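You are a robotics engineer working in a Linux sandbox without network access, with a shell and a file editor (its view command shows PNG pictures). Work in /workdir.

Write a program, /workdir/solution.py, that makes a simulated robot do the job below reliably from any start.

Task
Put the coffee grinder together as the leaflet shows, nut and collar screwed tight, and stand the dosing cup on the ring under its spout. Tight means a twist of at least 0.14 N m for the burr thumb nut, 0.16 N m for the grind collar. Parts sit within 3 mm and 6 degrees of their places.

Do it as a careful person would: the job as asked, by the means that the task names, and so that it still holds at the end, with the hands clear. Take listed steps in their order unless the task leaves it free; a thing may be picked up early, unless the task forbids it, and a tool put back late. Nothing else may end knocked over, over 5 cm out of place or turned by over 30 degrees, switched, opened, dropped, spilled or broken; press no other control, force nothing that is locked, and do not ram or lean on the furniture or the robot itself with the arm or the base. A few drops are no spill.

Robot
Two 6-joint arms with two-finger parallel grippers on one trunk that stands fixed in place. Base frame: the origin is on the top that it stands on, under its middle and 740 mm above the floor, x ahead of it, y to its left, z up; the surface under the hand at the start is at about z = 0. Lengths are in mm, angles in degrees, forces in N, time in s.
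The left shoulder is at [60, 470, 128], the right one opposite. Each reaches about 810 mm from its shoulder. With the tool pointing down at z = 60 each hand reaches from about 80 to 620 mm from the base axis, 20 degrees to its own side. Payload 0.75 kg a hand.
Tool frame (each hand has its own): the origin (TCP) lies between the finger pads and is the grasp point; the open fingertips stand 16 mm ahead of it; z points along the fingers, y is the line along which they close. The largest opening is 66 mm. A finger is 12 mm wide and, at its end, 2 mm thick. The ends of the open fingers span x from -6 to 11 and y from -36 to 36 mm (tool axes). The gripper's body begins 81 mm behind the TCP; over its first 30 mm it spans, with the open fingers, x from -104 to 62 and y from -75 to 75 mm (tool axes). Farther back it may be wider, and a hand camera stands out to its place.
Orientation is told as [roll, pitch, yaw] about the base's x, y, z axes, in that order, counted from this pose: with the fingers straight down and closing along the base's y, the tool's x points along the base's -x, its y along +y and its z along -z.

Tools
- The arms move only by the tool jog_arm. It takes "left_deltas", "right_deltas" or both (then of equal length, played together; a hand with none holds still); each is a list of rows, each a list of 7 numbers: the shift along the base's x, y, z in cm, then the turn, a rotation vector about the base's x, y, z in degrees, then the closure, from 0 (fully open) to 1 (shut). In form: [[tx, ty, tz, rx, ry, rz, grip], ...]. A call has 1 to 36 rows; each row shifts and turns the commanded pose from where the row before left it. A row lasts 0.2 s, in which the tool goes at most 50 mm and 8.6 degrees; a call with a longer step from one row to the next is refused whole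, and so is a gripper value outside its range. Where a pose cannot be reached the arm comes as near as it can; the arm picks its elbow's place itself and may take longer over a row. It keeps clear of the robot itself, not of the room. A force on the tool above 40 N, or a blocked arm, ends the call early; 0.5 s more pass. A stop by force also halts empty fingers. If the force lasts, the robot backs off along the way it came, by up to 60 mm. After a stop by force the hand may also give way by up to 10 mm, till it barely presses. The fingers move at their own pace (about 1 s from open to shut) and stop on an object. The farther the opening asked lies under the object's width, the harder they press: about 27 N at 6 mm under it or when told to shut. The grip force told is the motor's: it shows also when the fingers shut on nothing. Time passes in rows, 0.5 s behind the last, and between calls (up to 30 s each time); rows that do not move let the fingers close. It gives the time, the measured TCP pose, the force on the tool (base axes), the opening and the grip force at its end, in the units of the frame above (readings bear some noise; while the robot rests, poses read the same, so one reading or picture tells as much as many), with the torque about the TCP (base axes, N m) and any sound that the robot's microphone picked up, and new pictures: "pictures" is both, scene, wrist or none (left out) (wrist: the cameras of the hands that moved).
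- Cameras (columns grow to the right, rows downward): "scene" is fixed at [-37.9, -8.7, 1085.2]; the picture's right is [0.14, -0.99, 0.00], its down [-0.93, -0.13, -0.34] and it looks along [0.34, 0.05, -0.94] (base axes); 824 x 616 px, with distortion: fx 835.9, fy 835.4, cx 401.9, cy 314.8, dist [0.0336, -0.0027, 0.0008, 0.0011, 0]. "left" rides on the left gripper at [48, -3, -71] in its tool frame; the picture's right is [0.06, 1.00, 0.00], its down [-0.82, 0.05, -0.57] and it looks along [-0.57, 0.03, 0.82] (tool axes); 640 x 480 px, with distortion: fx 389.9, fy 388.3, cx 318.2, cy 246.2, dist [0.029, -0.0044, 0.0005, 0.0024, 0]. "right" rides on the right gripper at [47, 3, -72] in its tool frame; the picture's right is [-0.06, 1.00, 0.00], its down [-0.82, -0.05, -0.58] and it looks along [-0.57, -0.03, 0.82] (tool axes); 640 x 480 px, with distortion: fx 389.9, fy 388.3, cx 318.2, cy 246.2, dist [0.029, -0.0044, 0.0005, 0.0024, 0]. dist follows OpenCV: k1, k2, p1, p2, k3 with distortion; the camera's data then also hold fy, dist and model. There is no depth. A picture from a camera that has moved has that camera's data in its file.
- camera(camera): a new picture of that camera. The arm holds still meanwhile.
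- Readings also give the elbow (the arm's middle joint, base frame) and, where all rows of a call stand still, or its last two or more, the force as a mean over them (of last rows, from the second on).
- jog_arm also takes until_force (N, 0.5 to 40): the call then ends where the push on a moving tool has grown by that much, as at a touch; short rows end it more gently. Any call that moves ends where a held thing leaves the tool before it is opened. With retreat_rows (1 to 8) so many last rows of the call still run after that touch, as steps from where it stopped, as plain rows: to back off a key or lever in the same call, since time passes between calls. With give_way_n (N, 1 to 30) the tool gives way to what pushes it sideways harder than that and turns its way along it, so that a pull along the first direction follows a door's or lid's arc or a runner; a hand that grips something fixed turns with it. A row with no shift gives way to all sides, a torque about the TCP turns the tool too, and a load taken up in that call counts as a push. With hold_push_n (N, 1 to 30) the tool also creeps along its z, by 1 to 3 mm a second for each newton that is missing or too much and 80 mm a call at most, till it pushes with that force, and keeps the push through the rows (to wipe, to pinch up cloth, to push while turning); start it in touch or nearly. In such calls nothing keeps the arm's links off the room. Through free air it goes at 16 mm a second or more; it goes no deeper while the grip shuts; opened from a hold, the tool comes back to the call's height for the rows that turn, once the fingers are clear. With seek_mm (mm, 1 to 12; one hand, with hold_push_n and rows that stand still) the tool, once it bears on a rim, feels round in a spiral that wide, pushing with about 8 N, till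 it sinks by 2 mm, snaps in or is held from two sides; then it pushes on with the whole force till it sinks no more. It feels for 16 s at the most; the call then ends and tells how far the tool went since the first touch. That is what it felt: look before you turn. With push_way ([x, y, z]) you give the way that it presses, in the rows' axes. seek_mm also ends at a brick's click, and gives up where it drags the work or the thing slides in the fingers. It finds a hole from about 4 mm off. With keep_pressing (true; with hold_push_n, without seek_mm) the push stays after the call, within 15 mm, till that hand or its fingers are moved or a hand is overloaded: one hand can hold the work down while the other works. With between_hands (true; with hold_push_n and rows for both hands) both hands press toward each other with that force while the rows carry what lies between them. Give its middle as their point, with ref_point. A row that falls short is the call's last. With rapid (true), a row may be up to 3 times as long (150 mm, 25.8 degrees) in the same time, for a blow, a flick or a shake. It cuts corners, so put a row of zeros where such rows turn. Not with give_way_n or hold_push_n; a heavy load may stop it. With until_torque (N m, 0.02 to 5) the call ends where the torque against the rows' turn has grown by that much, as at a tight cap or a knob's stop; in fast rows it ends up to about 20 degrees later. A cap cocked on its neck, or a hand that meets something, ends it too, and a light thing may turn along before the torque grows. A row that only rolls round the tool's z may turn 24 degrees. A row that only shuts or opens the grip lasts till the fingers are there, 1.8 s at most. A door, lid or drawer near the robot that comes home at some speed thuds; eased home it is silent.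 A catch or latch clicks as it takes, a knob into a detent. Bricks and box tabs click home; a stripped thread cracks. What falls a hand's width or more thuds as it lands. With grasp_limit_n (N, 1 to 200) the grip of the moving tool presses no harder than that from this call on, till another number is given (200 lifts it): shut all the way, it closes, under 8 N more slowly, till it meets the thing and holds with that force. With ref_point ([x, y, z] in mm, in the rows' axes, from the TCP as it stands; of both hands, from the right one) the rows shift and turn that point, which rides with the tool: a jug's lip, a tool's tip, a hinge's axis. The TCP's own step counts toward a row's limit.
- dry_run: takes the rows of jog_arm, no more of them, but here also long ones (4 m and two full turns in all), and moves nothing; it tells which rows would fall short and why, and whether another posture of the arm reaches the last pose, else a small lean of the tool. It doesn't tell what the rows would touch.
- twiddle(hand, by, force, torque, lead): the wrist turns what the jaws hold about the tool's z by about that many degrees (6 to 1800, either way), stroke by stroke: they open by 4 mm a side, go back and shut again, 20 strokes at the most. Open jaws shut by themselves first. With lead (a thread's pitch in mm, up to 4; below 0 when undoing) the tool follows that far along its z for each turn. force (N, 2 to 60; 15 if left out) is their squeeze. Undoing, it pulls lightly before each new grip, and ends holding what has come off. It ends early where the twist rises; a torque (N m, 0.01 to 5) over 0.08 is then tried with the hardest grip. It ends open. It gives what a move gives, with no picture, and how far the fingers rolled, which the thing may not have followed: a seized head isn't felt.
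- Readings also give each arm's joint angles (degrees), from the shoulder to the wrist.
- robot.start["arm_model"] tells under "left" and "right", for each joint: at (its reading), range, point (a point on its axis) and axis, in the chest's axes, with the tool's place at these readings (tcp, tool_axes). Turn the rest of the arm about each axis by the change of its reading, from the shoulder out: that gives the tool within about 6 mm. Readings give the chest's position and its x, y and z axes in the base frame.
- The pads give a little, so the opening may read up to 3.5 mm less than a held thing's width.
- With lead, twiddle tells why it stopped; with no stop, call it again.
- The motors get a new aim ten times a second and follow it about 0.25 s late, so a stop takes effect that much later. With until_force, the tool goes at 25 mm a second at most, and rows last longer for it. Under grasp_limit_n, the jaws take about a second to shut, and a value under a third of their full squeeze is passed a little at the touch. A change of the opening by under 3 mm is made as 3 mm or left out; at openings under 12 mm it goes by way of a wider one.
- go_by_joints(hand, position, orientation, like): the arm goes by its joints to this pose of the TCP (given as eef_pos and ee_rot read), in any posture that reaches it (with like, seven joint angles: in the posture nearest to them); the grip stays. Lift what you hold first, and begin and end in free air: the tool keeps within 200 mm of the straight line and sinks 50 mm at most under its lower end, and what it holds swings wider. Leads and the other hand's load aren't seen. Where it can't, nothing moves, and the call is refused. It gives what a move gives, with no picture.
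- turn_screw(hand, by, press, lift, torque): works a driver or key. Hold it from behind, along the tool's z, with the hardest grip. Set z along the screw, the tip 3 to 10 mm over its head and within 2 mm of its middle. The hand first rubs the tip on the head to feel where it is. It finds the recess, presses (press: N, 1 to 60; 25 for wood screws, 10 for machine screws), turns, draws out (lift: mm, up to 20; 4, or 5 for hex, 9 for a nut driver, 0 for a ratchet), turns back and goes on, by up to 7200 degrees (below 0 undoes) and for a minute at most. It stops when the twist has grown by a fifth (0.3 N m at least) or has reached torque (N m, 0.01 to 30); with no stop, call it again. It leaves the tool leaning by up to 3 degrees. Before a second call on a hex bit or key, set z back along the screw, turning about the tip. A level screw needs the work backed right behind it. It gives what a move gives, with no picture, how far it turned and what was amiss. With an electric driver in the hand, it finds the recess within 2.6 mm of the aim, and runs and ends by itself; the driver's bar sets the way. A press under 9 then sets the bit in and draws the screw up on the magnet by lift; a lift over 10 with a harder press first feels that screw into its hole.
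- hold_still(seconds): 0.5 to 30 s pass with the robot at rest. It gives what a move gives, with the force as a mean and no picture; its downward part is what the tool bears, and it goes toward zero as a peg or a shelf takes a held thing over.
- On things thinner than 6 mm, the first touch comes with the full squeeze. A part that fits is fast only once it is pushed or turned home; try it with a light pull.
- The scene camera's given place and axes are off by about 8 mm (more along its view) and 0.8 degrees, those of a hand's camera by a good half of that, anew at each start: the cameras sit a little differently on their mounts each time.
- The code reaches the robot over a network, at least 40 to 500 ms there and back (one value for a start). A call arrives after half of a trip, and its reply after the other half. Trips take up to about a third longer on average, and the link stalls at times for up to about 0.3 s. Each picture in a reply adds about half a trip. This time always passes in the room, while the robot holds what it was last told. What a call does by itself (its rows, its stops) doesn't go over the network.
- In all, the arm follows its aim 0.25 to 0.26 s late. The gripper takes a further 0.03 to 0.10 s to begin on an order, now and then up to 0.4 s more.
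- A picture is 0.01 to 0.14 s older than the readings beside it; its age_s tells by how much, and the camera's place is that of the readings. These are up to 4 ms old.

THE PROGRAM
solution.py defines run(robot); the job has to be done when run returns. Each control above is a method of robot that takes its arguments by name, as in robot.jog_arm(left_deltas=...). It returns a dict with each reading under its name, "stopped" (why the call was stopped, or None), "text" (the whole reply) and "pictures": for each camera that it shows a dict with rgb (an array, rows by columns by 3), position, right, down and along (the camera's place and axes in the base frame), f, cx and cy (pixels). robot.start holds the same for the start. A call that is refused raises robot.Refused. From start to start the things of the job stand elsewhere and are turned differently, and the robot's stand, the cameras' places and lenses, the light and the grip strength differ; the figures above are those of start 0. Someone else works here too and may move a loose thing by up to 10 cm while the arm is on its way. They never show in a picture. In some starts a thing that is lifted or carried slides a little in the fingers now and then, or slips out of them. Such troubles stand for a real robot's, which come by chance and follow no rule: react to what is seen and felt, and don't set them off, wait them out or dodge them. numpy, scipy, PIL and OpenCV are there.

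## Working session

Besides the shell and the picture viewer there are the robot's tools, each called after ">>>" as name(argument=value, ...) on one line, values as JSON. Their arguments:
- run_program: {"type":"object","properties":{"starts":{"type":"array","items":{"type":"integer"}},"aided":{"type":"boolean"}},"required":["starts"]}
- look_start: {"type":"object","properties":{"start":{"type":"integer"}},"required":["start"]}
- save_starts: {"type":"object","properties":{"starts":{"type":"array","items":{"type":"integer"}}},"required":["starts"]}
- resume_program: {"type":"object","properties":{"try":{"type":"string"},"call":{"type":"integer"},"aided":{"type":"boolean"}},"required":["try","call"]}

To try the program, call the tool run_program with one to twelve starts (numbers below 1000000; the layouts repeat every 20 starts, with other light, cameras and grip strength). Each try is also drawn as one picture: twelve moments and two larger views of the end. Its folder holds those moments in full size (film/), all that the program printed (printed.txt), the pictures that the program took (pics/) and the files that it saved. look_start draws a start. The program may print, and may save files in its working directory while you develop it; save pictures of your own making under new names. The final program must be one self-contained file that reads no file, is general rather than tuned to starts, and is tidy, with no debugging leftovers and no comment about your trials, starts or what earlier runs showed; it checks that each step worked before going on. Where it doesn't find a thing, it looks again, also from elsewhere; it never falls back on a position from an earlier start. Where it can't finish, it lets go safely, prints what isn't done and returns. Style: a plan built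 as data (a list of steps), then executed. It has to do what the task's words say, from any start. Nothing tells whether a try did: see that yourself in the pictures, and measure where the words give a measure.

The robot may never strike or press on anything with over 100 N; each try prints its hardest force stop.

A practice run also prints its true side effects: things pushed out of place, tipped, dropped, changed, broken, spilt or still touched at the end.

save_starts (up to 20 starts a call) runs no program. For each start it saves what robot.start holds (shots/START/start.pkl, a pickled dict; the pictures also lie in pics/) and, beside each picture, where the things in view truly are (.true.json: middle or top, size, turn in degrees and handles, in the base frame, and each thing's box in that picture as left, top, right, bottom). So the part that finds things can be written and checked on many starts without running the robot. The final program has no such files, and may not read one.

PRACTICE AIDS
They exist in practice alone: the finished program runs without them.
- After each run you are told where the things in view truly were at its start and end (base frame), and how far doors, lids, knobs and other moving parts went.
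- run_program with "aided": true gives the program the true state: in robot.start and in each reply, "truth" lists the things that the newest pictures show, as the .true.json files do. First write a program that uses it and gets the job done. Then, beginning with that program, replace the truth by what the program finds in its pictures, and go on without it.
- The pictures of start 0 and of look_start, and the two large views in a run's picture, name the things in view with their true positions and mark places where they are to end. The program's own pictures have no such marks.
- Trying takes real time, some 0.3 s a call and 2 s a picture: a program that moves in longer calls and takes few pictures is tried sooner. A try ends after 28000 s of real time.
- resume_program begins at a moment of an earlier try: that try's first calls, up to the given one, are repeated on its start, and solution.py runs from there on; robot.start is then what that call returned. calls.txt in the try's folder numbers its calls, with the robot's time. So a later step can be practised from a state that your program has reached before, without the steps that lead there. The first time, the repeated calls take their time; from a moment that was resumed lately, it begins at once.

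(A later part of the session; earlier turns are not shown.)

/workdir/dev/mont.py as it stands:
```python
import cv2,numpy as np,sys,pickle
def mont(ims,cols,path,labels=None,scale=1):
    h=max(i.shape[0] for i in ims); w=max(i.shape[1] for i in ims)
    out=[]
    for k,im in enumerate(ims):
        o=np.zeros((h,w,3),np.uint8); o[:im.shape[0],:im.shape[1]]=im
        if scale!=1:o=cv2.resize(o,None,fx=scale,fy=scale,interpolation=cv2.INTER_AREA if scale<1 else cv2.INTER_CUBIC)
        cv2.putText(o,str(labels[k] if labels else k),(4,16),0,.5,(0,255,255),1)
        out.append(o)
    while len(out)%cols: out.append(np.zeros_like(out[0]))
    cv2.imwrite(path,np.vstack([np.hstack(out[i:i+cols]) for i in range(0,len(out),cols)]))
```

View /workdir/pics/a.png

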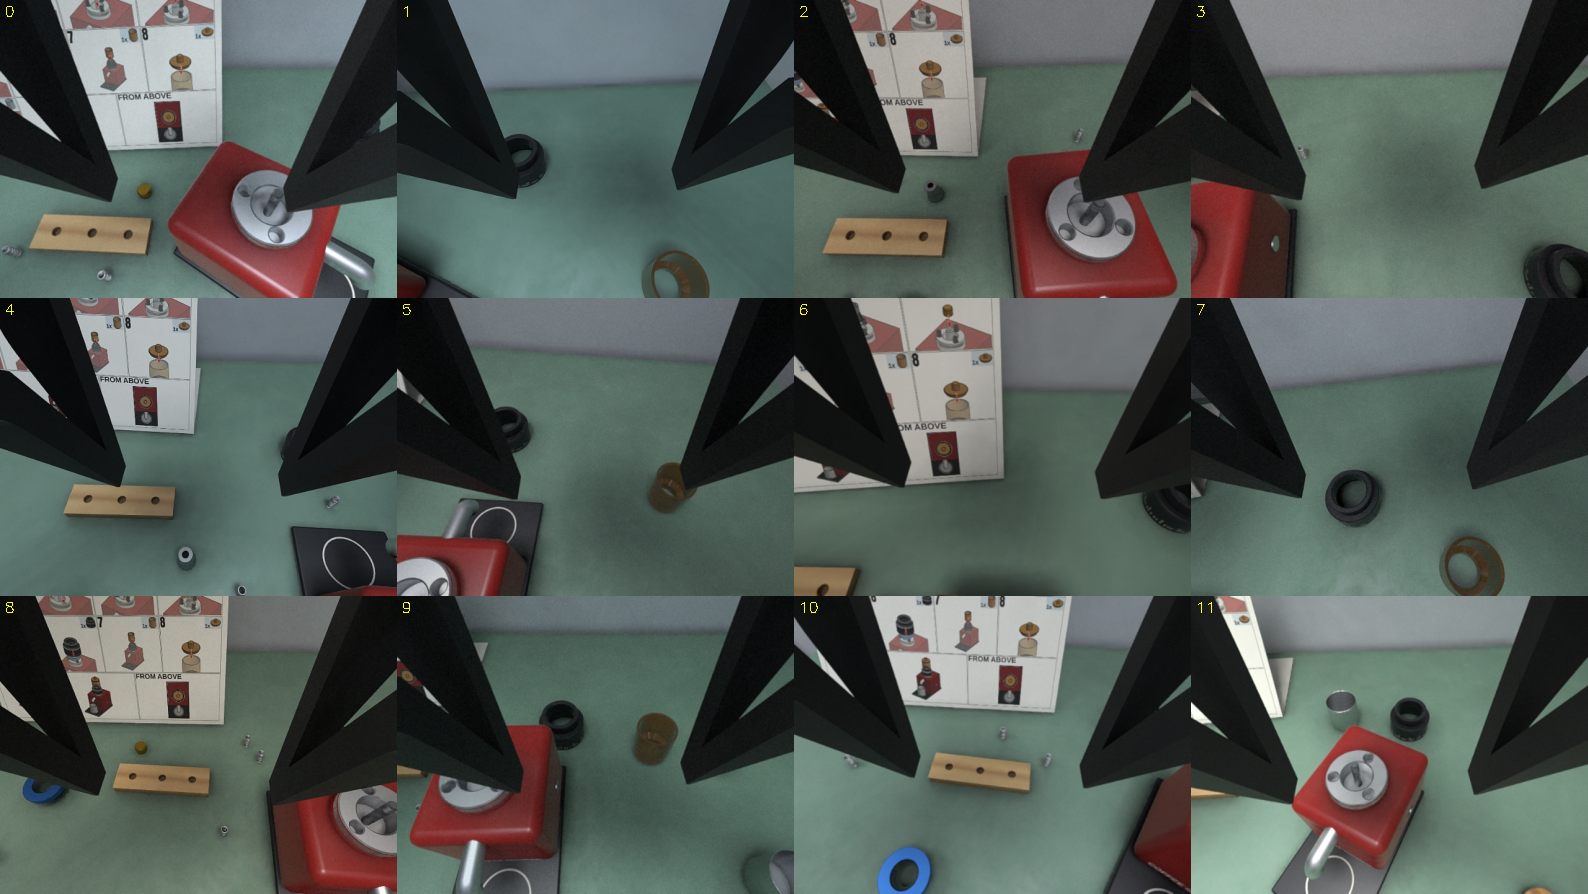

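```bash
cd /workdir; cat > dev/base.py <<'E'
import numpy as np, pickle, time, cv2
from scipy.spatial.transform import Rotation as Rot
np.set_printoptions(precision=2,suppress=True,linewidth=190)
R0=np.diag([-1.,1,-1])
SH={'left':np.array([60,470,127.9]),'right':np.array([60,-470,127.9])}
SG={'left':np.array([-1,1,1,-1,1,-1.]),'right':np.ones(6)}
def Rof(rpy): return Rot.from_euler('xyz',rpy,degrees=True).as_matrix()@R0
def rpy_of(R): return Rot.from_matrix(R@R0).as_euler('xyz',degrees=True)
def Ry(a): c,s=np.cos(a),np.sin(a); return np.array([[c,0,s],[0,1,0],[-s,0,c]])
def Rz(a): c,s=np.cos(a),np.sin(a); return np.array([[c,-s,0],[s,c,0],[0,0,1]])
def T_(R,p): T=np.eye(4);T[:3,:3]=R;T[:3,3]=p;return T
def fk(h,q,full=False):
    R1=Rz(q[0]);R2=R1@Ry(q[1]);R3=R2@Ry(q[2]);R4=R3@Rz(q[3]);R5=R4@Ry(q[4]);R6=R5@Rz(q[5])
    e=SH[h]+R2@[59.5,0,300];w=e+R3[:,2]*300;p=w+R6[:,2]*199.8
    if full: return T_(R6,p),[SH[h],SH[h],e,w,w,w],[R1[:,2],R2[:,1],R3[:,1],R4[:,2],R5[:,1],R6[:,2]]
    return T_(R6,p)
def jac(h,q):
    T,P,A=fk(h,q,True)
    return np.array([np.r_[np.cross(a,T[:3,3]-p),a] for p,a in zip(P,A)]).T
def ik(h,T):
    R=T[:3,:3];w=T[:3,3]-199.8*R[:,2]-SH[h]
    q1=np.arctan2(w[1],w[0]);r=np.hypot(w[0],w[1]);d=np.hypot(r,w[2]);a=np.hypot(59.5,300);b=300;off=np.arctan2(59.5,300)
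    c=(d*d-a*a-b*b)/(2*a*b)
    if abs(c)>1:return None
    e=np.arccos(c);q2=np.arctan2(r,w[2])-np.arctan2(b*np.sin(e),a+b*c)-off;q3=e+off
    M=(Rz(q1)@Ry(q2+q3)).T@R
    q5=np.arccos(np.clip(M[2,2],-1,1));q4=np.arctan2(M[1,2],M[0,2]);q6=np.arctan2(M[2,1],-M[2,0])
    return np.array([q1,q2,q3,q4,q5,q6])
def qread(r,h): return np.radians(np.array(r[h+'_joint angles'])[[0,1,3,4,5,6]])*SG[h]
def Tread(r,h): return T_(Rof(r[h+'_ee_rot']),r[h+'_eef_pos'])
def pose(p,yaw=0,tilt=0,spin=0):
    return T_(Rz(np.radians(yaw))@Ry(np.radians(-tilt))@R0@Rz(np.radians(spin)),p)
def radial(h,p): return np.degrees(np.arctan2(p[1]-SH[h][1],p[0]-SH[h][0]))
class Bot:
    def __init__(s,robot):
        s.r=robot;s.last=robot.start;s.cmd={h:Tread(robot.start,h) for h in SH};s.g={h:0. for h in SH};s.log=[]
    def jog(s,h,Ts,g=None,**kw):
        rows=[];T=s.cmd[h]
        if g is not None:s.g[h]=g
        for U in Ts:
            rows.append([*map(float,(U[:3,3]-T[:3,3])/10),*map(float,Rot.from_matrix(U[:3,:3]@T[:3,:3].T).as_rotvec(degrees=True)),float(s.g[h])]);T=U
        r=s.r.jog_arm(**{h+'_deltas':rows},**kw);s.cmd[h]=T;s.rec(h,r);return r
    def rec(s,h,r):
        s.last=r;s.log.append(dict(h=h,cmd=s.cmd[h].copy(),r=r))
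        for l in r['text'].split('\n'):
            if 'reach' in l or 'stop' in l: print('   !!',l)
    def line(s,h,T,step=35,rstep=8,hold=1,**kw):
        A=s.cmd[h];rv=Rot.from_matrix(T[:3,:3]@A[:3,:3].T).as_rotvec();dp=T[:3,3]-A[:3,3]
        n=int(max(1,np.ceil(np.linalg.norm(dp)/step),np.ceil(np.degrees(np.linalg.norm(rv))/rstep)))
        Ts=[T_(Rot.from_rotvec(rv*k/n).as_matrix()@A[:3,:3],A[:3,3]+dp*k/n) for k in range(1,n+1)]+[T]*hold
        while len(Ts)>36: s.jog(h,Ts[:30]);Ts=Ts[30:]
        return s.jog(h,Ts,**kw)
    def joints(s,h,q,step=35,hold=1,**kw):
        q0=ik(h,s.cmd[h]);n=1
        while True:
            Ts=[fk(h,q0+(q-q0)*k/n) for k in range(n+1)]
            if all(np.linalg.norm(a[:3,3]-b[:3,3])<step and Rot.from_matrix(a[:3,:3]@b[:3,:3].T).magnitude()<.14 for a,b in zip(Ts,Ts[1:])):break
            n+=1
        Ts=Ts[1:]+[Ts[-1]]*hold
        while len(Ts)>36: s.jog(h,Ts[:30]);Ts=Ts[30:]
        return s.jog(h,Ts,**kw)
    def wait(s,h,t):
        r=s.r.hold_still(seconds=t);s.rec(h,r);return r
    def save(s): pickle.dump((s.r.start,s.log),open('log.pkl','wb'))
E
cat > solution.py <<'E'
import sys;sys.path.insert(0,'/workdir/dev')
from base import *
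def run(robot):
    b=Bot(robot);h='right'
    def show(tag,r):
        q=ik(h,Tread(r,h));qc=ik(h,b.cmd[h]);F=np.array(r.get(h+'_mean force',r[h+'_force']))
        tau=jac(h,q).T@np.r_[F/1000,r[h+'_ft_torque']]
        print(tag,'t',r['t'],'q-q0',np.degrees(q-q0),'cmd-q0',np.degrees(qc-q0),'tau',tau)
    for p in ([330,-200,200],[260,-330,150]):
        T=pose(p,radial(h,p));q0=ik(h,T);print(np.degrees(q0))
        show('arr',b.line(h,T))
        for t in(.5,1,3):show('wait',b.wait(h,t))
        for k,d in enumerate([.3]*8+[-.3]*14+[.3]*12):
            q=ik(h,b.cmd[h])+np.radians(d)
            show('step',b.joints(h,q,hold=2))
        for t in(.5,1,3,10):show('wait',b.wait(h,t))
    b.save()
E
```

```text
(no output)
```

>>> run_program(starts=[0,1])

```text
start 0: the program ran to its end; ended at 132 s after 84 calls; force stops 0; side effects: none; picture: runs/003_start0/film.png
truly, at the start (base frame, mm): coffee grinder middle [281.0, -39.0, 85.0], turned -88.0 degrees; burr spring middle [383.0, 88.0, 13.0], turned 110.0 degrees; burr spring middle [274.0, 100.0, 13.0], turned 157.0 degrees; burr spring middle [310.0, 175.0, 13.0], turned 147.0 degrees; cone burr middle [140.0, 113.0, 17.0], turned 33.0 degrees; ring burr middle [229.0, 424.0, 15.0], turned -87.0 degrees; bean hopper middle [499.0, -72.0, 34.0], turned 159.0 degrees; hopper lid middle [399.0, -363.0, 14.0], turned 127.0 degrees; dosing cup middle [483.0, -216.0, 29.0], turned 134.0 degrees; burr thumb nut middle [245.0, 135.0, 8.0], turned -128.0 degrees; grind collar middle [274.0, -246.0, 26.0], turned -84.0 degrees; spring block middle [370.0, 225.0, 8.0], turned -90.0 degrees; grinder leaflet middle [567.0, 273.0, 133.0], turned -100.0 degrees
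truly, at the end (base frame, mm): coffee grinder middle [281.0, -39.0, 85.0], turned -88.0 degrees; burr spring middle [383.0, 88.0, 13.0], turned 110.0 degrees; burr spring middle [274.0, 100.0, 13.0], turned 157.0 degrees; burr spring middle [310.0, 175.0, 13.0], turned 147.0 degrees; cone burr middle [140.0, 113.0, 17.0], turned 33.0 degrees; bean hopper middle [499.0, -72.0, 34.0], turned 159.0 degrees; hopper lid middle [399.0, -363.0, 14.0], turned 127.0 degrees; dosing cup middle [483.0, -216.0, 29.0], turned 134.0 degrees; burr thumb nut middle [245.0, 135.0, 8.0], turned -128.0 degrees; grind collar middle [274.0, -246.0, 26.0], turned -84.0 degrees; spring block middle [370.0, 225.0, 8.0], turned -90.0 degrees; grinder leaflet middle [567.0, 273.0, 133.0], turned -100.0 degrees
36 0.21 0.15 0.05]
step t 98.3 q-q0 [-1.63 -1.09 -0.71 -0.35 -0.22 -1.84] cmd-q0 [-1.2 -1.2 -1.2 -1.2 -1.2 -1.2] tau [0.19 1.38 1.45 0.21 0.27 0.01]
step t 99.5 q-q0 [-1.99 -1.37 -0.95 -0.62 -0.49 -2.03] cmd-q0 [-1.5 -1.5 -1.5 -1.5 -1.5 -1.5] tau [0.22 1.34 1.53 0.28 0.34 0.04]
step t 100.8 q-q0 [-2.24 -1.5  -1.43 -0.88 -0.71 -2.2 ] cmd-q0 [-1.8 -1.8 -1.8 -1.8 -1.8 -1.8] tau [0.14 1.31 1.36 0.2  0.21 0.04]
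step t 102.0 q-q0 [-2.32 -1.54 -1.45 -0.64 -0.75 -2.64] cmd-q0 [-1.5 -1.5 -1.5 -1.5 -1.5 -1.5] tau [-0.02  0.49 -1.02 -0.09 -0.72 -0.03]
step t 103.2 q-q0 [-1.8  -1.51 -1.44 -0.57 -0.78 -2.24] cmd-q0 [-1.2 -1.2 -1.2 -1.2 -1.2 -1.2] tau [-0.12 -0.27 -1.65 -0.19 -1.15 -0.04]
step t 104.4 q-q0 [-1.89 -1.55 -1.28  0.02 -0.47 -2.1 ] cmd-q0 [-0.9 -0.9 -0.9 -0.9 -0.9 -0.9] tau [-0.07 -0.54 -1.93 -0.14 -1.16 -0.05]
step t 105.6 q-q0 [-1.29 -1.54 -0.96  0.07  0.19 -1.61] cmd-q0 [-0.6 -0.6 -0.6 -0.6 -0.6 -0.6] tau [-0.19 -0.54 -1.47 -0.24 -0.87 -0.03]
step t 106.8 q-q0 [-1.02 -1.56 -0.63  0.46  0.3  -1.44] cmd-q0 [-0.3 -0.3 -0.3 -0.3 -0.3 -0.3] tau [-0.13 -0.77 -1.33 -0.21 -0.51 -0.05]
step t 108.0 q-q0 [-0.91 -1.31 -0.3   0.95  0.52 -0.96] cmd-q0 [-0. -0. -0. -0.  0. -0.] tau [-0.16 -0.83 -1.13 -0.16 -0.44 -0.02]
step t 109.2 q-q0 [-0.42 -1.   -0.05  1.14  0.76 -0.62] cmd-q0 [0.3 0.3 0.3 0.3 0.3 0.3] tau [-0.19 -0.84 -1.16 -0.14 -0.42 -0.04]
step t 110.4 q-q0 [-0.16 -0.6   0.27  1.44  1.24 -0.43] cmd-q0 [0.6 0.6 0.6 0.6 0.6 0.6] tau [-0.09 -0.79 -0.86 -0.05 -0.24 -0.02]
step t 111.6 q-q0 [ 0.04 -0.61  0.76  1.75  1.36 -0.4 ] cmd-q0 [0.9 0.9 0.9 0.9 0.9 0.9] tau [-0.24 -0.83 -1.2  -0.26 -0.35 -0.02]
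step t 112.8 q-q0 [ 0.56 -0.28  1.03  2.01  1.62  0.67] cmd-q0 [1.2 1.2 1.2 1.2 1.2 1.2] tau [-0.12 -0.89 -1.34 -0.09 -0.49  0.02]
step t 114.0 q-q0 [0.85 0.14 1.28 2.35 1.94 0.89] cmd-q0 [1.5 1.5 1.5 1.5 1.5 1.5] tau [-0.04 -0.86 -1.18 -0.01 -0.38  0.02]
step t 115.2 q-q0 [1.45 0.24 1.61 2.41 2.28 1.48] cmd-q0 [1.8 1.8 1.8 1.8 1.8 1.8] tau [-0.1  -0.87 -1.27 -0.14 -0.39 -0.02]
wait t 116.3 q-q0 [1.39 0.27 1.65 2.51 2.31 1.4 ] cmd-q0 [1.8 1.8 1.8 1.8 1.8 1.8] tau [-0.07 -0.74 -1.14 -0.05 -0.31  0.03]
wait t 117.8 q-q0 [1.37 0.31 1.7  2.52 2.32 1.38] cmd-q0 [1.8 1.8 1.8 1.8 1.8 1.8] tau [ 0.03 -0.77 -1.05  0.   -0.26  0.01]
wait t 121.5 q-q0 [1.45 0.35 1.76 2.53 2.42 1.46] cmd-q0 [1.8 1.8 1.8 1.8 1.8 1.8] tau [ 0.05 -0.61 -0.72  0.02 -0.13 -0.01]
wait t 132.1 q-q0 [1.41 0.47 1.91 2.54 2.45 1.42] cmd-q0 [1.8 1.8 1.8 1.8 1.8 1.8] tau [ 0.02 -0.3  -0.14 -0.01  0.08  0.02]

start 1: the program ran to its end; ended at 141 s after 84 calls; force stops 0; side effects: none; picture: runs/003_start1/film.png
truly, at the start (base frame, mm): coffee grinder middle [305.0, -6.0, 85.0], turned -28.0 degrees; burr spring middle [294.0, 322.0, 13.0], turned -25.0 degrees; burr spring middle [272.0, 194.0, 13.0], turned -6.0 degrees; burr spring middle [136.0, 216.0, 13.0], turned 62.0 degrees; cone burr middle [161.0, 25.0, 17.0], turned -107.0 degrees; ring burr middle [52.0, 301.0, 15.0], turned 162.0 degrees; bean hopper middle [313.0, -330.0, 34.0], turned 167.0 degrees; hopper lid middle [258.0, -241.0, 14.0], turned -22.0 degrees; dosing cup middle [130.0, -288.0, 29.0], turned -30.0 degrees; burr thumb nut middle [384.0, 170.0, 8.0], turned 177.0 degrees; grind collar middle [498.0, -146.0, 26.0], turned -133.0 degrees; spring block middle [320.0, 225.0, 8.0], turned -90.0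 degrees; grinder leaflet middle [551.0, 272.0, 133.0], turned -86.0 degrees
truly, at the end (base frame, mm): coffee grinder middle [305.0, -6.0, 85.0], turned -28.0 degrees; burr spring middle [294.0, 322.0, 13.0], turned -25.0 degrees; burr spring middle [272.0, 194.0, 13.0], turned -6.0 degrees; burr spring middle [136.0, 216.0, 13.0], turned 62.0 degrees; cone burr middle [161.0, 25.0, 17.0], turned -107.0 degrees; ring burr middle [52.0, 301.0, 15.0], turned 162.0 degrees; bean hopper middle [313.0, -330.0, 34.0], turned 167.0 degrees; hopper lid middle [258.0, -241.0, 14.0], turned -22.0 degrees; dosing cup middle [130.0, -288.0, 29.0], turned -30.0 degrees; burr thumb nut middle [384.0, 170.0, 8.0], turned 177.0 degrees; grind collar middle [498.0, -146.0, 26.0], turned -133.0 degrees; spring block middle [320.0, 225.0, 8.0], turned -90.0 degrees; grinder leaflet middle [551.0, 272.0, 133.0], turned -86.0 degrees
tep t 105.0 q-q0 [-1.6  -0.79 -0.95 -0.25 -0.27 -1.74] cmd-q0 [-1.2 -1.2 -1.2 -1.2 -1.2 -1.2] tau [ 0.31  1.18  0.86  0.33 -0.11  0.  ]
step t 106.3 q-q0 [-1.86 -1.3  -1.05 -0.61 -0.78 -1.89] cmd-q0 [-1.5 -1.5 -1.5 -1.5 -1.5 -1.5] tau [ 0.17  1.17  0.81  0.22 -0.11  0.02]
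step t 107.6 q-q0 [-2.17 -1.41 -1.63 -0.98 -0.8  -2.1 ] cmd-q0 [-1.8 -1.8 -1.8 -1.8 -1.8 -1.8] tau [ 0.27  1.12  0.84  0.26 -0.34 -0.01]
step t 108.9 q-q0 [-2.21 -1.39 -1.67 -0.77 -0.78 -2.2 ] cmd-q0 [-1.5 -1.5 -1.5 -1.5 -1.5 -1.5] tau [ 0.03  0.1  -1.55 -0.03 -1.02  0.02]
step t 110.3 q-q0 [-1.88 -1.46 -1.33 -0.8  -0.85 -1.85] cmd-q0 [-1.2 -1.2 -1.2 -1.2 -1.2 -1.2] tau [-0.2  -0.3  -2.22 -0.25 -1.35 -0.04]
step t 111.6 q-q0 [-1.71 -1.47 -1.28 -0.21 -0.36 -1.76] cmd-q0 [-0.9 -0.9 -0.9 -0.9 -0.9 -0.9] tau [-0.22 -0.42 -1.64 -0.24 -0.99 -0.  ]
step t 112.9 q-q0 [-1.27 -1.43 -0.94 -0.04 -0.13 -1.37] cmd-q0 [-0.6 -0.6 -0.6 -0.6 -0.6 -0.6] tau [-0.16 -0.64 -1.71 -0.27 -0.89 -0.04]
step t 114.2 q-q0 [-1.08 -1.39 -0.69  0.35  0.19 -1.28] cmd-q0 [-0.3 -0.3 -0.3 -0.3 -0.3 -0.3] tau [-0.2  -0.72 -0.99 -0.22 -0.33 -0.01]
step t 115.5 q-q0 [-0.64 -1.08 -0.49  0.33  0.48 -0.93] cmd-q0 [-0. -0. -0. -0.  0. -0.] tau [-0.21 -0.87 -1.07 -0.26 -0.26 -0.04]
step t 116.8 q-q0 [-0.43 -1.01  0.04  0.93  0.68 -0.48] cmd-q0 [0.3 0.3 0.3 0.3 0.3 0.3] tau [-0.22 -0.81 -1.04 -0.18 -0.27  0.03]
step t 118.1 q-q0 [ 0.09 -0.71  0.45  1.14  0.86 -0.01] cmd-q0 [0.6 0.6 0.6 0.6 0.6 0.6] tau [-0.19 -0.82 -0.9  -0.22 -0.17  0.01]
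step t 119.4 q-q0 [ 0.4  -0.32  0.57  1.26  1.43  0.39] cmd-q0 [0.9 0.9 0.9 0.9 0.9 0.9] tau [-0.11 -0.61 -0.5  -0.25 -0.05 -0.07]
step t 120.8 q-q0 [ 0.39 -0.25  0.85  1.78  1.58  0.25] cmd-q0 [1.2 1.2 1.2 1.2 1.2 1.2] tau [-0.18 -0.86 -0.9  -0.24 -0.18 -0.03]
step t 122.1 q-q0 [0.98 0.17 1.17 1.82 1.93 0.74] cmd-q0 [1.5 1.5 1.5 1.5 1.5 1.5] tau [-0.24 -0.73 -0.78 -0.25 -0.16 -0.  ]
step t 123.5 q-q0 [1.27 0.44 1.58 2.2  2.32 1.36] cmd-q0 [1.8 1.8 1.8 1.8 1.8 1.8] tau [-0.24 -0.67 -0.57 -0.17 -0.08  0.03]
wait t 124.7 q-q0 [1.3  0.49 1.58 2.21 2.37 1.38] cmd-q0 [1.8 1.8 1.8 1.8 1.8 1.8] tau [-0.11 -0.55 -0.28 -0.19  0.01 -0.03]
wait t 126.4 q-q0 [1.31 0.53 1.59 2.21 2.41 1.39] cmd-q0 [1.8 1.8 1.8 1.8 1.8 1.8] tau [-0.14 -0.48 -0.17 -0.16  0.09  0.01]
wait t 130.1 q-q0 [1.33 0.59 1.69 2.21 2.36 1.4 ] cmd-q0 [1.8 1.8 1.8 1.8 1.8 1.8] tau [-0.1  -0.41  0.02 -0.18  0.16 -0.01]
wait t 140.8 q-q0 [1.32 0.65 1.79 2.32 2.4  1.28] cmd-q0 [1.8 1.8 1.8 1.8 1.8 1.8] tau [-0.07 -0.29  0.16 -0.14  0.22  0.  ]
```

```bash
cd /workdir; head -44 runs/003_start0/printed.txt | cut -c1-150 | sed 's/cmd-q0 \[\( *[-0-9.]*\)[^]]*\]/c \1/'
```

```text
[45.    4.47 89.84  0.   85.69  0.  ]
arr t 2.0 q-q0 [-0.09  1.16 -0.14  0.7   0.48 -0.04] c 0. tau [ 0.01 -0.44 -3.39 -0.07 -1.94  0.01]
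wait t 3.1 q-q0 [-0.1   1.12 -0.07  0.7   0.45 -0.05] c 0. tau [ 0.23 -0.23 -3.17  0.11 -1.9   0.02]
wait t 4.7 q-q0 [-0.16  1.02  0.07  0.8   0.31 -0.02] c 0. tau [ 0.08 -0.06 -2.81  0.01 -1.77  0.05]
wait t 8.3 q-q0 [-0.21  0.94  0.17  0.8   0.29 -0.06] c 0. tau [ 0.09  0.05 -2.32  0.06 -1.52  0.04]
step t 9.5 q-q0 [-0.07  0.91  0.36  0.8   0.33 -0.02] c 0.3 tau [-0.15 -0.2  -2.73 -0.11 -1.8   0.  ]
step t 10.7 q-q0 [-0.    0.93  0.48  1.61  0.69 -0.  ] c 0.6 tau [-0.22 -0.36 -1.99 -0.07 -1.45 -0.02]
step t 11.9 q-q0 [0.29 0.87 0.86 1.82 0.77 0.17] c 0.9 tau [-0.24 -0.76 -2.14 -0.2  -1.26 -0.01]
step t 13.1 q-q0 [0.76 0.93 1.03 1.95 1.42 0.66] c 1.2 tau [-0.26 -0.89 -1.44 -0.17 -0.78  0.  ]
step t 14.3 q-q0 [1.01 0.94 1.23 2.17 1.7  0.91] c 1.5 tau [-0.14 -1.14 -1.61 -0.13 -0.7  -0.05]
step t 15.5 q-q0 [1.19 0.98 1.77 2.69 1.81 0.97] c 1.8 tau [-0.23 -1.09 -1.02 -0.2  -0.3  -0.05]
step t 16.7 q-q0 [1.57 1.44 1.92 2.75 2.27 1.37] c 2.1 tau [-0.17 -1.03 -0.92 -0.12 -0.35 -0.02]
step t 17.9 q-q0 [1.66 1.5  2.36 3.31 2.44 1.75] c 2.4 tau [-0.14 -1.02 -0.98 -0.1  -0.31  0.  ]
step t 19.1 q-q0 [1.65 1.6  2.34 3.02 2.35 1.84] c 2.1 tau [ 0.16 -0.64 -0.75  0.17  0.08 -0.01]
step t 20.3 q-q0 [1.56 1.52 2.43 2.52 2.27 1.86] c 1.8 tau [0.16 0.86 1.97 0.13 0.92 0.03]
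step t 21.5 q-q0 [1.3  1.49 2.4  2.42 1.96 1.09] c 1.5 tau [0.22 1.17 1.71 0.15 0.77 0.04]
step t 22.7 q-q0 [1.   1.57 1.79 2.09 1.91 0.9 ] c 1.2 tau [0.19 1.24 1.91 0.15 0.73 0.02]
step t 23.9 q-q0 [0.42 1.49 1.49 1.84 1.4  0.42] c 0.9 tau [0.07 1.4  1.49 0.08 0.52 0.04]
step t 25.1 q-q0 [0.18 1.5  1.27 1.62 0.92 0.18] c 0.6 tau [-0.02  1.63  1.    0.06  0.02  0.04]
step t 26.3 q-q0 [-0.17  1.28  1.04  1.2   0.68 -0.05] c 0.3 tau [0.12 1.78 1.24 0.01 0.12 0.05]
step t 27.5 q-q0 [-0.44  1.18  0.37  1.09  0.65 -0.31] c -0. tau [0.23 1.67 1.4  0.2  0.17 0.06]
step t 28.7 q-q0 [-0.73  0.91  0.07  0.99  0.52 -0.6 ] c -0.3 tau [0.04 1.8  1.34 0.11 0.11 0.05]
step t 29.9 q-q0 [-1.12  0.52 -0.13  0.6   0.02 -0.87] c -0.6 tau [0.12 1.79 1.25 0.1  0.05 0.  ]
step t 31.1 q-q0 [-1.33  0.34 -0.81  0.02 -0.23 -1.43] c -0.9 tau [0.17 1.93 1.41 0.05 0.16 0.06]
step t 32.3 q-q0 [-1.76 -0.12 -0.8  -0.05 -0.78 -1.76] c -1.2 tau [ 0.28  1.28  0.11  0.18 -0.4  -0.01]
step t 33.5 q-q0 [-1.88 -0.18 -1.2  -0.43 -0.94 -1.84] c -1.5 tau [0.14 1.74 1.38 0.17 0.02 0.03]
step t 34.7 q-q0 [-2.36 -0.49 -1.51 -0.88 -1.13 -2.28] c -1.8 tau [0.06 1.77 1.19 0.09 0.08 0.02]
step t 35.9 q-q0 [-2.2  -0.53 -1.52 -0.67 -1.28 -2.23] c -1.5 tau [-0.27  0.29 -1.84 -0.21 -1.41 -0.03]
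step t 37.1 q-q0 [-1.98 -0.58 -1.21 -0.29 -1.32 -2.05] c -1.2 tau [-0.14 -0.53 -2.84 -0.15 -1.99 -0.04]
step t 38.4 q-q0 [-1.61 -0.58 -1.   -0.03 -0.81 -1.7 ] c -0.9 tau [-0.19 -0.73 -2.61 -0.17 -1.71 -0.02]
step t 39.5 q-q0 [-1.31 -0.62 -0.59  0.15 -0.69 -1.42] c -0.6 tau [-0.2  -0.8  -2.41 -0.13 -1.57  0.03]
step t 40.8 q-q0 [-1.17 -0.57 -0.25  0.72 -0.17 -1.33] c -0.3 tau [-0.13 -0.75 -1.85 -0.14 -0.97 -0.02]
step t 42.0 q-q0 [-0.6  -0.6   0.1   0.81 -0.19 -0.77] c -0. tau [-0.2  -0.93 -1.74 -0.08 -0.97 -0.  ]
step t 43.1 q-q0 [-0.35 -0.51  0.22  1.2   0.5  -0.63] c 0.3 tau [-0.2  -0.95 -0.71 -0.17 -0.2   0.01]
step t 44.4 q-q0 [-0.06  0.09  0.45  1.4   0.97 -0.34] c 0.6 tau [-0.1  -0.57  0.13 -0.1   0.25 -0.02]
step t 45.5 q-q0 [0.28 0.09 0.73 1.52 0.97 0.49] c 0.9 tau [-0.17 -1.29 -1.38 -0.1  -0.4  -0.02]
step t 46.8 q-q0 [0.57 0.16 1.33 2.04 0.98 0.65] c 1.2 tau [-0.08 -1.25 -1.36 -0.06 -0.44 -0.01]
step t 48.0 q-q0 [1.07 0.64 1.35 2.08 1.57 1.17] c 1.5 tau [-0.07 -1.09 -1.12 -0.07 -0.3  -0.02]
step t 49.2 q-q0 [1.15 0.76 1.92 2.6  1.57 1.13] c 1.8 tau [-0.08 -1.2  -1.3  -0.08 -0.35 -0.03]
wait t 50.3 q-q0 [1.16 0.79 1.95 2.6  1.6  1.14] c 1.8 tau [-0.21 -1.1  -1.17 -0.19 -0.3  -0.04]
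wait t 51.9 q-q0 [1.19 0.8  2.02 2.6  1.62 1.17] c 1.8 tau [-0.14 -1.14 -0.92 -0.11 -0.08 -0.01]
wait t 55.5 q-q0 [1.3  0.88 2.09 2.61 1.68 1.18] c 1.8 tau [-0.15 -0.52  0.25 -0.09  0.23 -0.04]
wait t 66.1 q-q0 [1.29 1.04 2.09 2.61 1.81 1.17] c 1.8 tau [-0.1  -0.21  0.63 -0.07  0.47 -0.01]
[ 34.99 -19.65 125.24   0.    74.41  -0.  ]
```

```bash
cd /workdir
cat > solution.py <<'E'
import sys;sys.path.insert(0,'/workdir/dev')
from base import *
CAM=T_(np.array([[0,1,0],[-.819,0,-.574],[-.574,0,.819]]).T,[47.6,0,-72])
def run(robot):
    b=Bot(robot);rng=np.random.default_rng(int(robot.start['left_eef_pos'][1]))
    g=[t for t in robot.start['truth'] if t['name']=='coffee grinder'][0]
    a=np.radians(g['yaw']);G=np.array([g['centre'][0]-40*np.sin(a),g['centre'][1]+40*np.cos(a),130])
    def park(h): b.joints(h,ik(h,pose([260,SH[h][1]*.95,280],0)))
    park('left');park('right')
    for h in('right','left'):
        for gr in (0,.25,.5,.7,.85,1,0):
            b.jog(h,[b.cmd[h]]*6,g=gr,pictures='wrist')
        n=0
        while n<32:
            p=np.array([rng.uniform(130,400),np.sign(SH[h][1])*rng.uniform(-100,400),rng.uniform(215,380)])
            T=pose(p,radial(h,p)+rng.uniform(-40,40),rng.uniform(-20,45),rng.uniform(-110,110))
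            q=ik(h,T)
            if q is None or q[2]<.4 or q[2]>2.6 or abs(q[3])>1.2 or not .4<q[4]<2.1 or abs(q[5])>2.6 or q[1]>1.1:continue
            c=np.linalg.inv(T@CAM)@np.r_[G,1]
            if not(c[2]>100 and abs(c[0]/c[2])<.25 and -.4<c[1]/c[2]<.1):continue
            q0=ik(h,b.cmd[h]);ok=True
            for s in np.linspace(0,1,12):
                U=fk(h,q0+(q-q0)*s)
                pts=np.array([U@[x,y,z,1] for x,y,z in [(0,0,16),(-104,75,-81),(-104,-75,-81),(62,75,-81),(62,-75,-81)]])
                if pts[:,2].min()<200 or pts[:,0].max()>470 or pts[:,0].min()<60:ok=False
            if not ok:continue
            b.joints(h,q,hold=3,pictures='wrist');n+=1
        park(h)
    b.save()
E
```

```text
(no output)
```

>>> run_program(starts=[0,8,4], aided=true)

```text
start 0: the program ran to its end; ended at 270 s after 82 calls; force stops 0; side effects: none; picture: runs/004_start0/film.png
truly, at the start (base frame, mm): coffee grinder middle [281.0, -39.0, 85.0], turned -88.0 degrees; burr spring middle [383.0, 88.0, 13.0], turned 110.0 degrees; burr spring middle [274.0, 100.0, 13.0], turned 157.0 degrees; burr spring middle [310.0, 175.0, 13.0], turned 147.0 degrees; cone burr middle [140.0, 113.0, 17.0], turned 33.0 degrees; ring burr middle [229.0, 424.0, 15.0], turned -87.0 degrees; bean hopper middle [499.0, -72.0, 34.0], turned 159.0 degrees; hopper lid middle [399.0, -363.0, 14.0], turned 127.0 degrees; dosing cup middle [483.0, -216.0, 29.0], turned 134.0 degrees; burr thumb nut middle [245.0, 135.0, 8.0], turned -128.0 degrees; grind collar middle [274.0, -246.0, 26.0], turned -84.0 degrees; spring block middle [370.0, 225.0, 8.0], turned -90.0 degrees; grinder leaflet middle [567.0, 273.0, 133.0], turned -100.0 degrees
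truly, at the end (base frame, mm): coffee grinder middle [281.0, -39.0, 85.0], turned -88.0 degrees; burr spring middle [383.0, 88.0, 13.0], turned 110.0 degrees; burr spring middle [274.0, 100.0, 13.0], turned 157.0 degrees; burr spring middle [310.0, 175.0, 13.0], turned 147.0 degrees; cone burr middle [140.0, 113.0, 17.0], turned 33.0 degrees; ring burr middle [229.0, 424.0, 15.0], turned -87.0 degrees; bean hopper middle [499.0, -72.0, 34.0], turned 159.0 degrees; hopper lid middle [399.0, -363.0, 14.0], turned 127.0 degrees; dosing cup middle [483.0, -216.0, 29.0], turned 134.0 degrees; burr thumb nut middle [245.0, 135.0, 8.0], turned -128.0 degrees; grind collar middle [274.0, -246.0, 26.0], turned -84.0 degrees; spring block middle [370.0, 225.0, 8.0], turned -90.0 degrees; grinder leaflet middle [567.0, 273.0, 133.0], turned -100.0 degrees

start 8: the program ran to its end; ended at 253 s after 82 calls; force stops 0; side effects: none; picture: runs/004_start8/film.png
truly, at the start (base frame, mm): coffee grinder middle [281.0, 126.0, 85.0], turned -99.0 degrees; burr spring middle [131.0, 157.0, 13.0], turned -73.0 degrees; burr spring middle [420.0, 255.0, 13.0], turned 22.0 degrees; burr spring middle [245.0, 251.0, 13.0], turned 69.0 degrees; cone burr middle [455.0, 39.0, 17.0], turned 112.0 degrees; ring burr middle [219.0, 335.0, 15.0], turned 49.0 degrees; bean hopper middle [473.0, -166.0, 34.0], turned -17.0 degrees; hopper lid middle [192.0, -186.0, 14.0], turned -132.0 degrees; dosing cup middle [336.0, -13.0, 29.0], turned 95.0 degrees; burr thumb nut middle [310.0, -83.0, 8.0], turned 39.0 degrees; grind collar middle [335.0, -178.0, 26.0], turned 108.0 degrees; spring block middle [370.0, 325.0, 8.0], turned -90.0 degrees; grinder leaflet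 middle [592.0, 385.0, 133.0], turned -88.0 degrees
truly, at the end (base frame, mm): coffee grinder middle [281.0, 126.0, 85.0], turned -99.0 degrees; burr spring middle [131.0, 157.0, 13.0], turned -73.0 degrees; burr spring middle [245.0, 251.0, 13.0], turned 69.0 degrees; cone burr middle [455.0, 39.0, 17.0], turned 112.0 degrees; ring burr middle [219.0, 335.0, 15.0], turned 49.0 degrees; bean hopper middle [473.0, -166.0, 34.0], turned -17.0 degrees; hopper lid middle [192.0, -186.0, 14.0], turned -132.0 degrees; dosing cup middle [336.0, -13.0, 29.0], turned 95.0 degrees; burr thumb nut middle [310.0, -83.0, 8.0], turned 39.0 degrees; grind collar middle [335.0, -178.0, 26.0], turned 108.0 degrees; spring block middle [370.0, 325.0, 8.0], turned -90.0 degrees; grinder leaflet middle [592.0, 385.0, 133.0], turned -88.0 degrees

start 4: the program ran to its end; ended at 289 s after 82 calls; force stops 0; side effects: none; picture: runs/004_start4/film.png
truly, at the start (base frame, mm): coffee grinder middle [201.0, 65.0, 85.0], turned 179.0 degrees; burr spring middle [-5.0, 256.0, 13.0], turned -105.0 degrees; burr spring middle [61.0, 224.0, 13.0], turned 119.0 degrees; burr spring middle [157.0, 210.0, 13.0], turned 74.0 degrees; cone burr middle [213.0, -146.0, 17.0], turned 89.0 degrees; ring burr middle [224.0, 423.0, 15.0], turned 59.0 degrees; bean hopper middle [284.0, -333.0, 34.0], turned 44.0 degrees; hopper lid middle [115.0, -217.0, 14.0], turned -100.0 degrees; dosing cup middle [123.0, -122.0, 29.0], turned 113.0 degrees; grind collar middle [385.0, -203.0, 26.0], turned 163.0 degrees; grinder leaflet middle [494.0, 249.0, 133.0], turned -84.0 degrees; spring block middle [270.0, 275.0, 8.0], turned -90.0 degrees
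truly, at the end (base frame, mm): coffee grinder middle [201.0, 65.0, 85.0], turned 179.0 degrees; burr spring middle [-5.0, 256.0, 13.0], turned -105.0 degrees; burr spring middle [61.0, 224.0, 13.0], turned 119.0 degrees; cone burr middle [213.0, -146.0, 17.0], turned 89.0 degrees; ring burr middle [224.0, 423.0, 15.0], turned 59.0 degrees; bean hopper middle [284.0, -333.0, 34.0], turned 44.0 degrees; hopper lid middle [115.0, -217.0, 14.0], turned -100.0 degrees; dosing cup middle [123.0, -122.0, 29.0], turned 113.0 degrees; burr thumb nut middle [181.0, 354.0, 8.0], turned -63.0 degrees; grind collar middle [385.0, -203.0, 26.0], turned 163.0 degrees; spring block middle [270.0, 275.0, 8.0], turned -90.0 degrees; grinder leaflet middle [494.0, 249.0, 133.0], turned -84.0 degrees
   !! left hand out of reach, approached as far as the arm can: row 10 (row 10: joint 5 at its end (1 is at the shoulder); short by 11.0 mm and 4.0 degrees)
```

```bash
cd /workdir; python3 -c "
import sys;sys.path.insert(0,'dev')
from mont import *
s,L=pickle.load(open('runs/004_start8/log.pkl','rb'))
P=[l['r']['pictures'][l['h']]['rgb'][::-1,::-1,::-1] for l in L if l['r'].get('pictures')]
print(len(P))
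mont(P[1:6]+P[8:19],4,'pics/a.png',scale=.62)
"
```

```text
78
```

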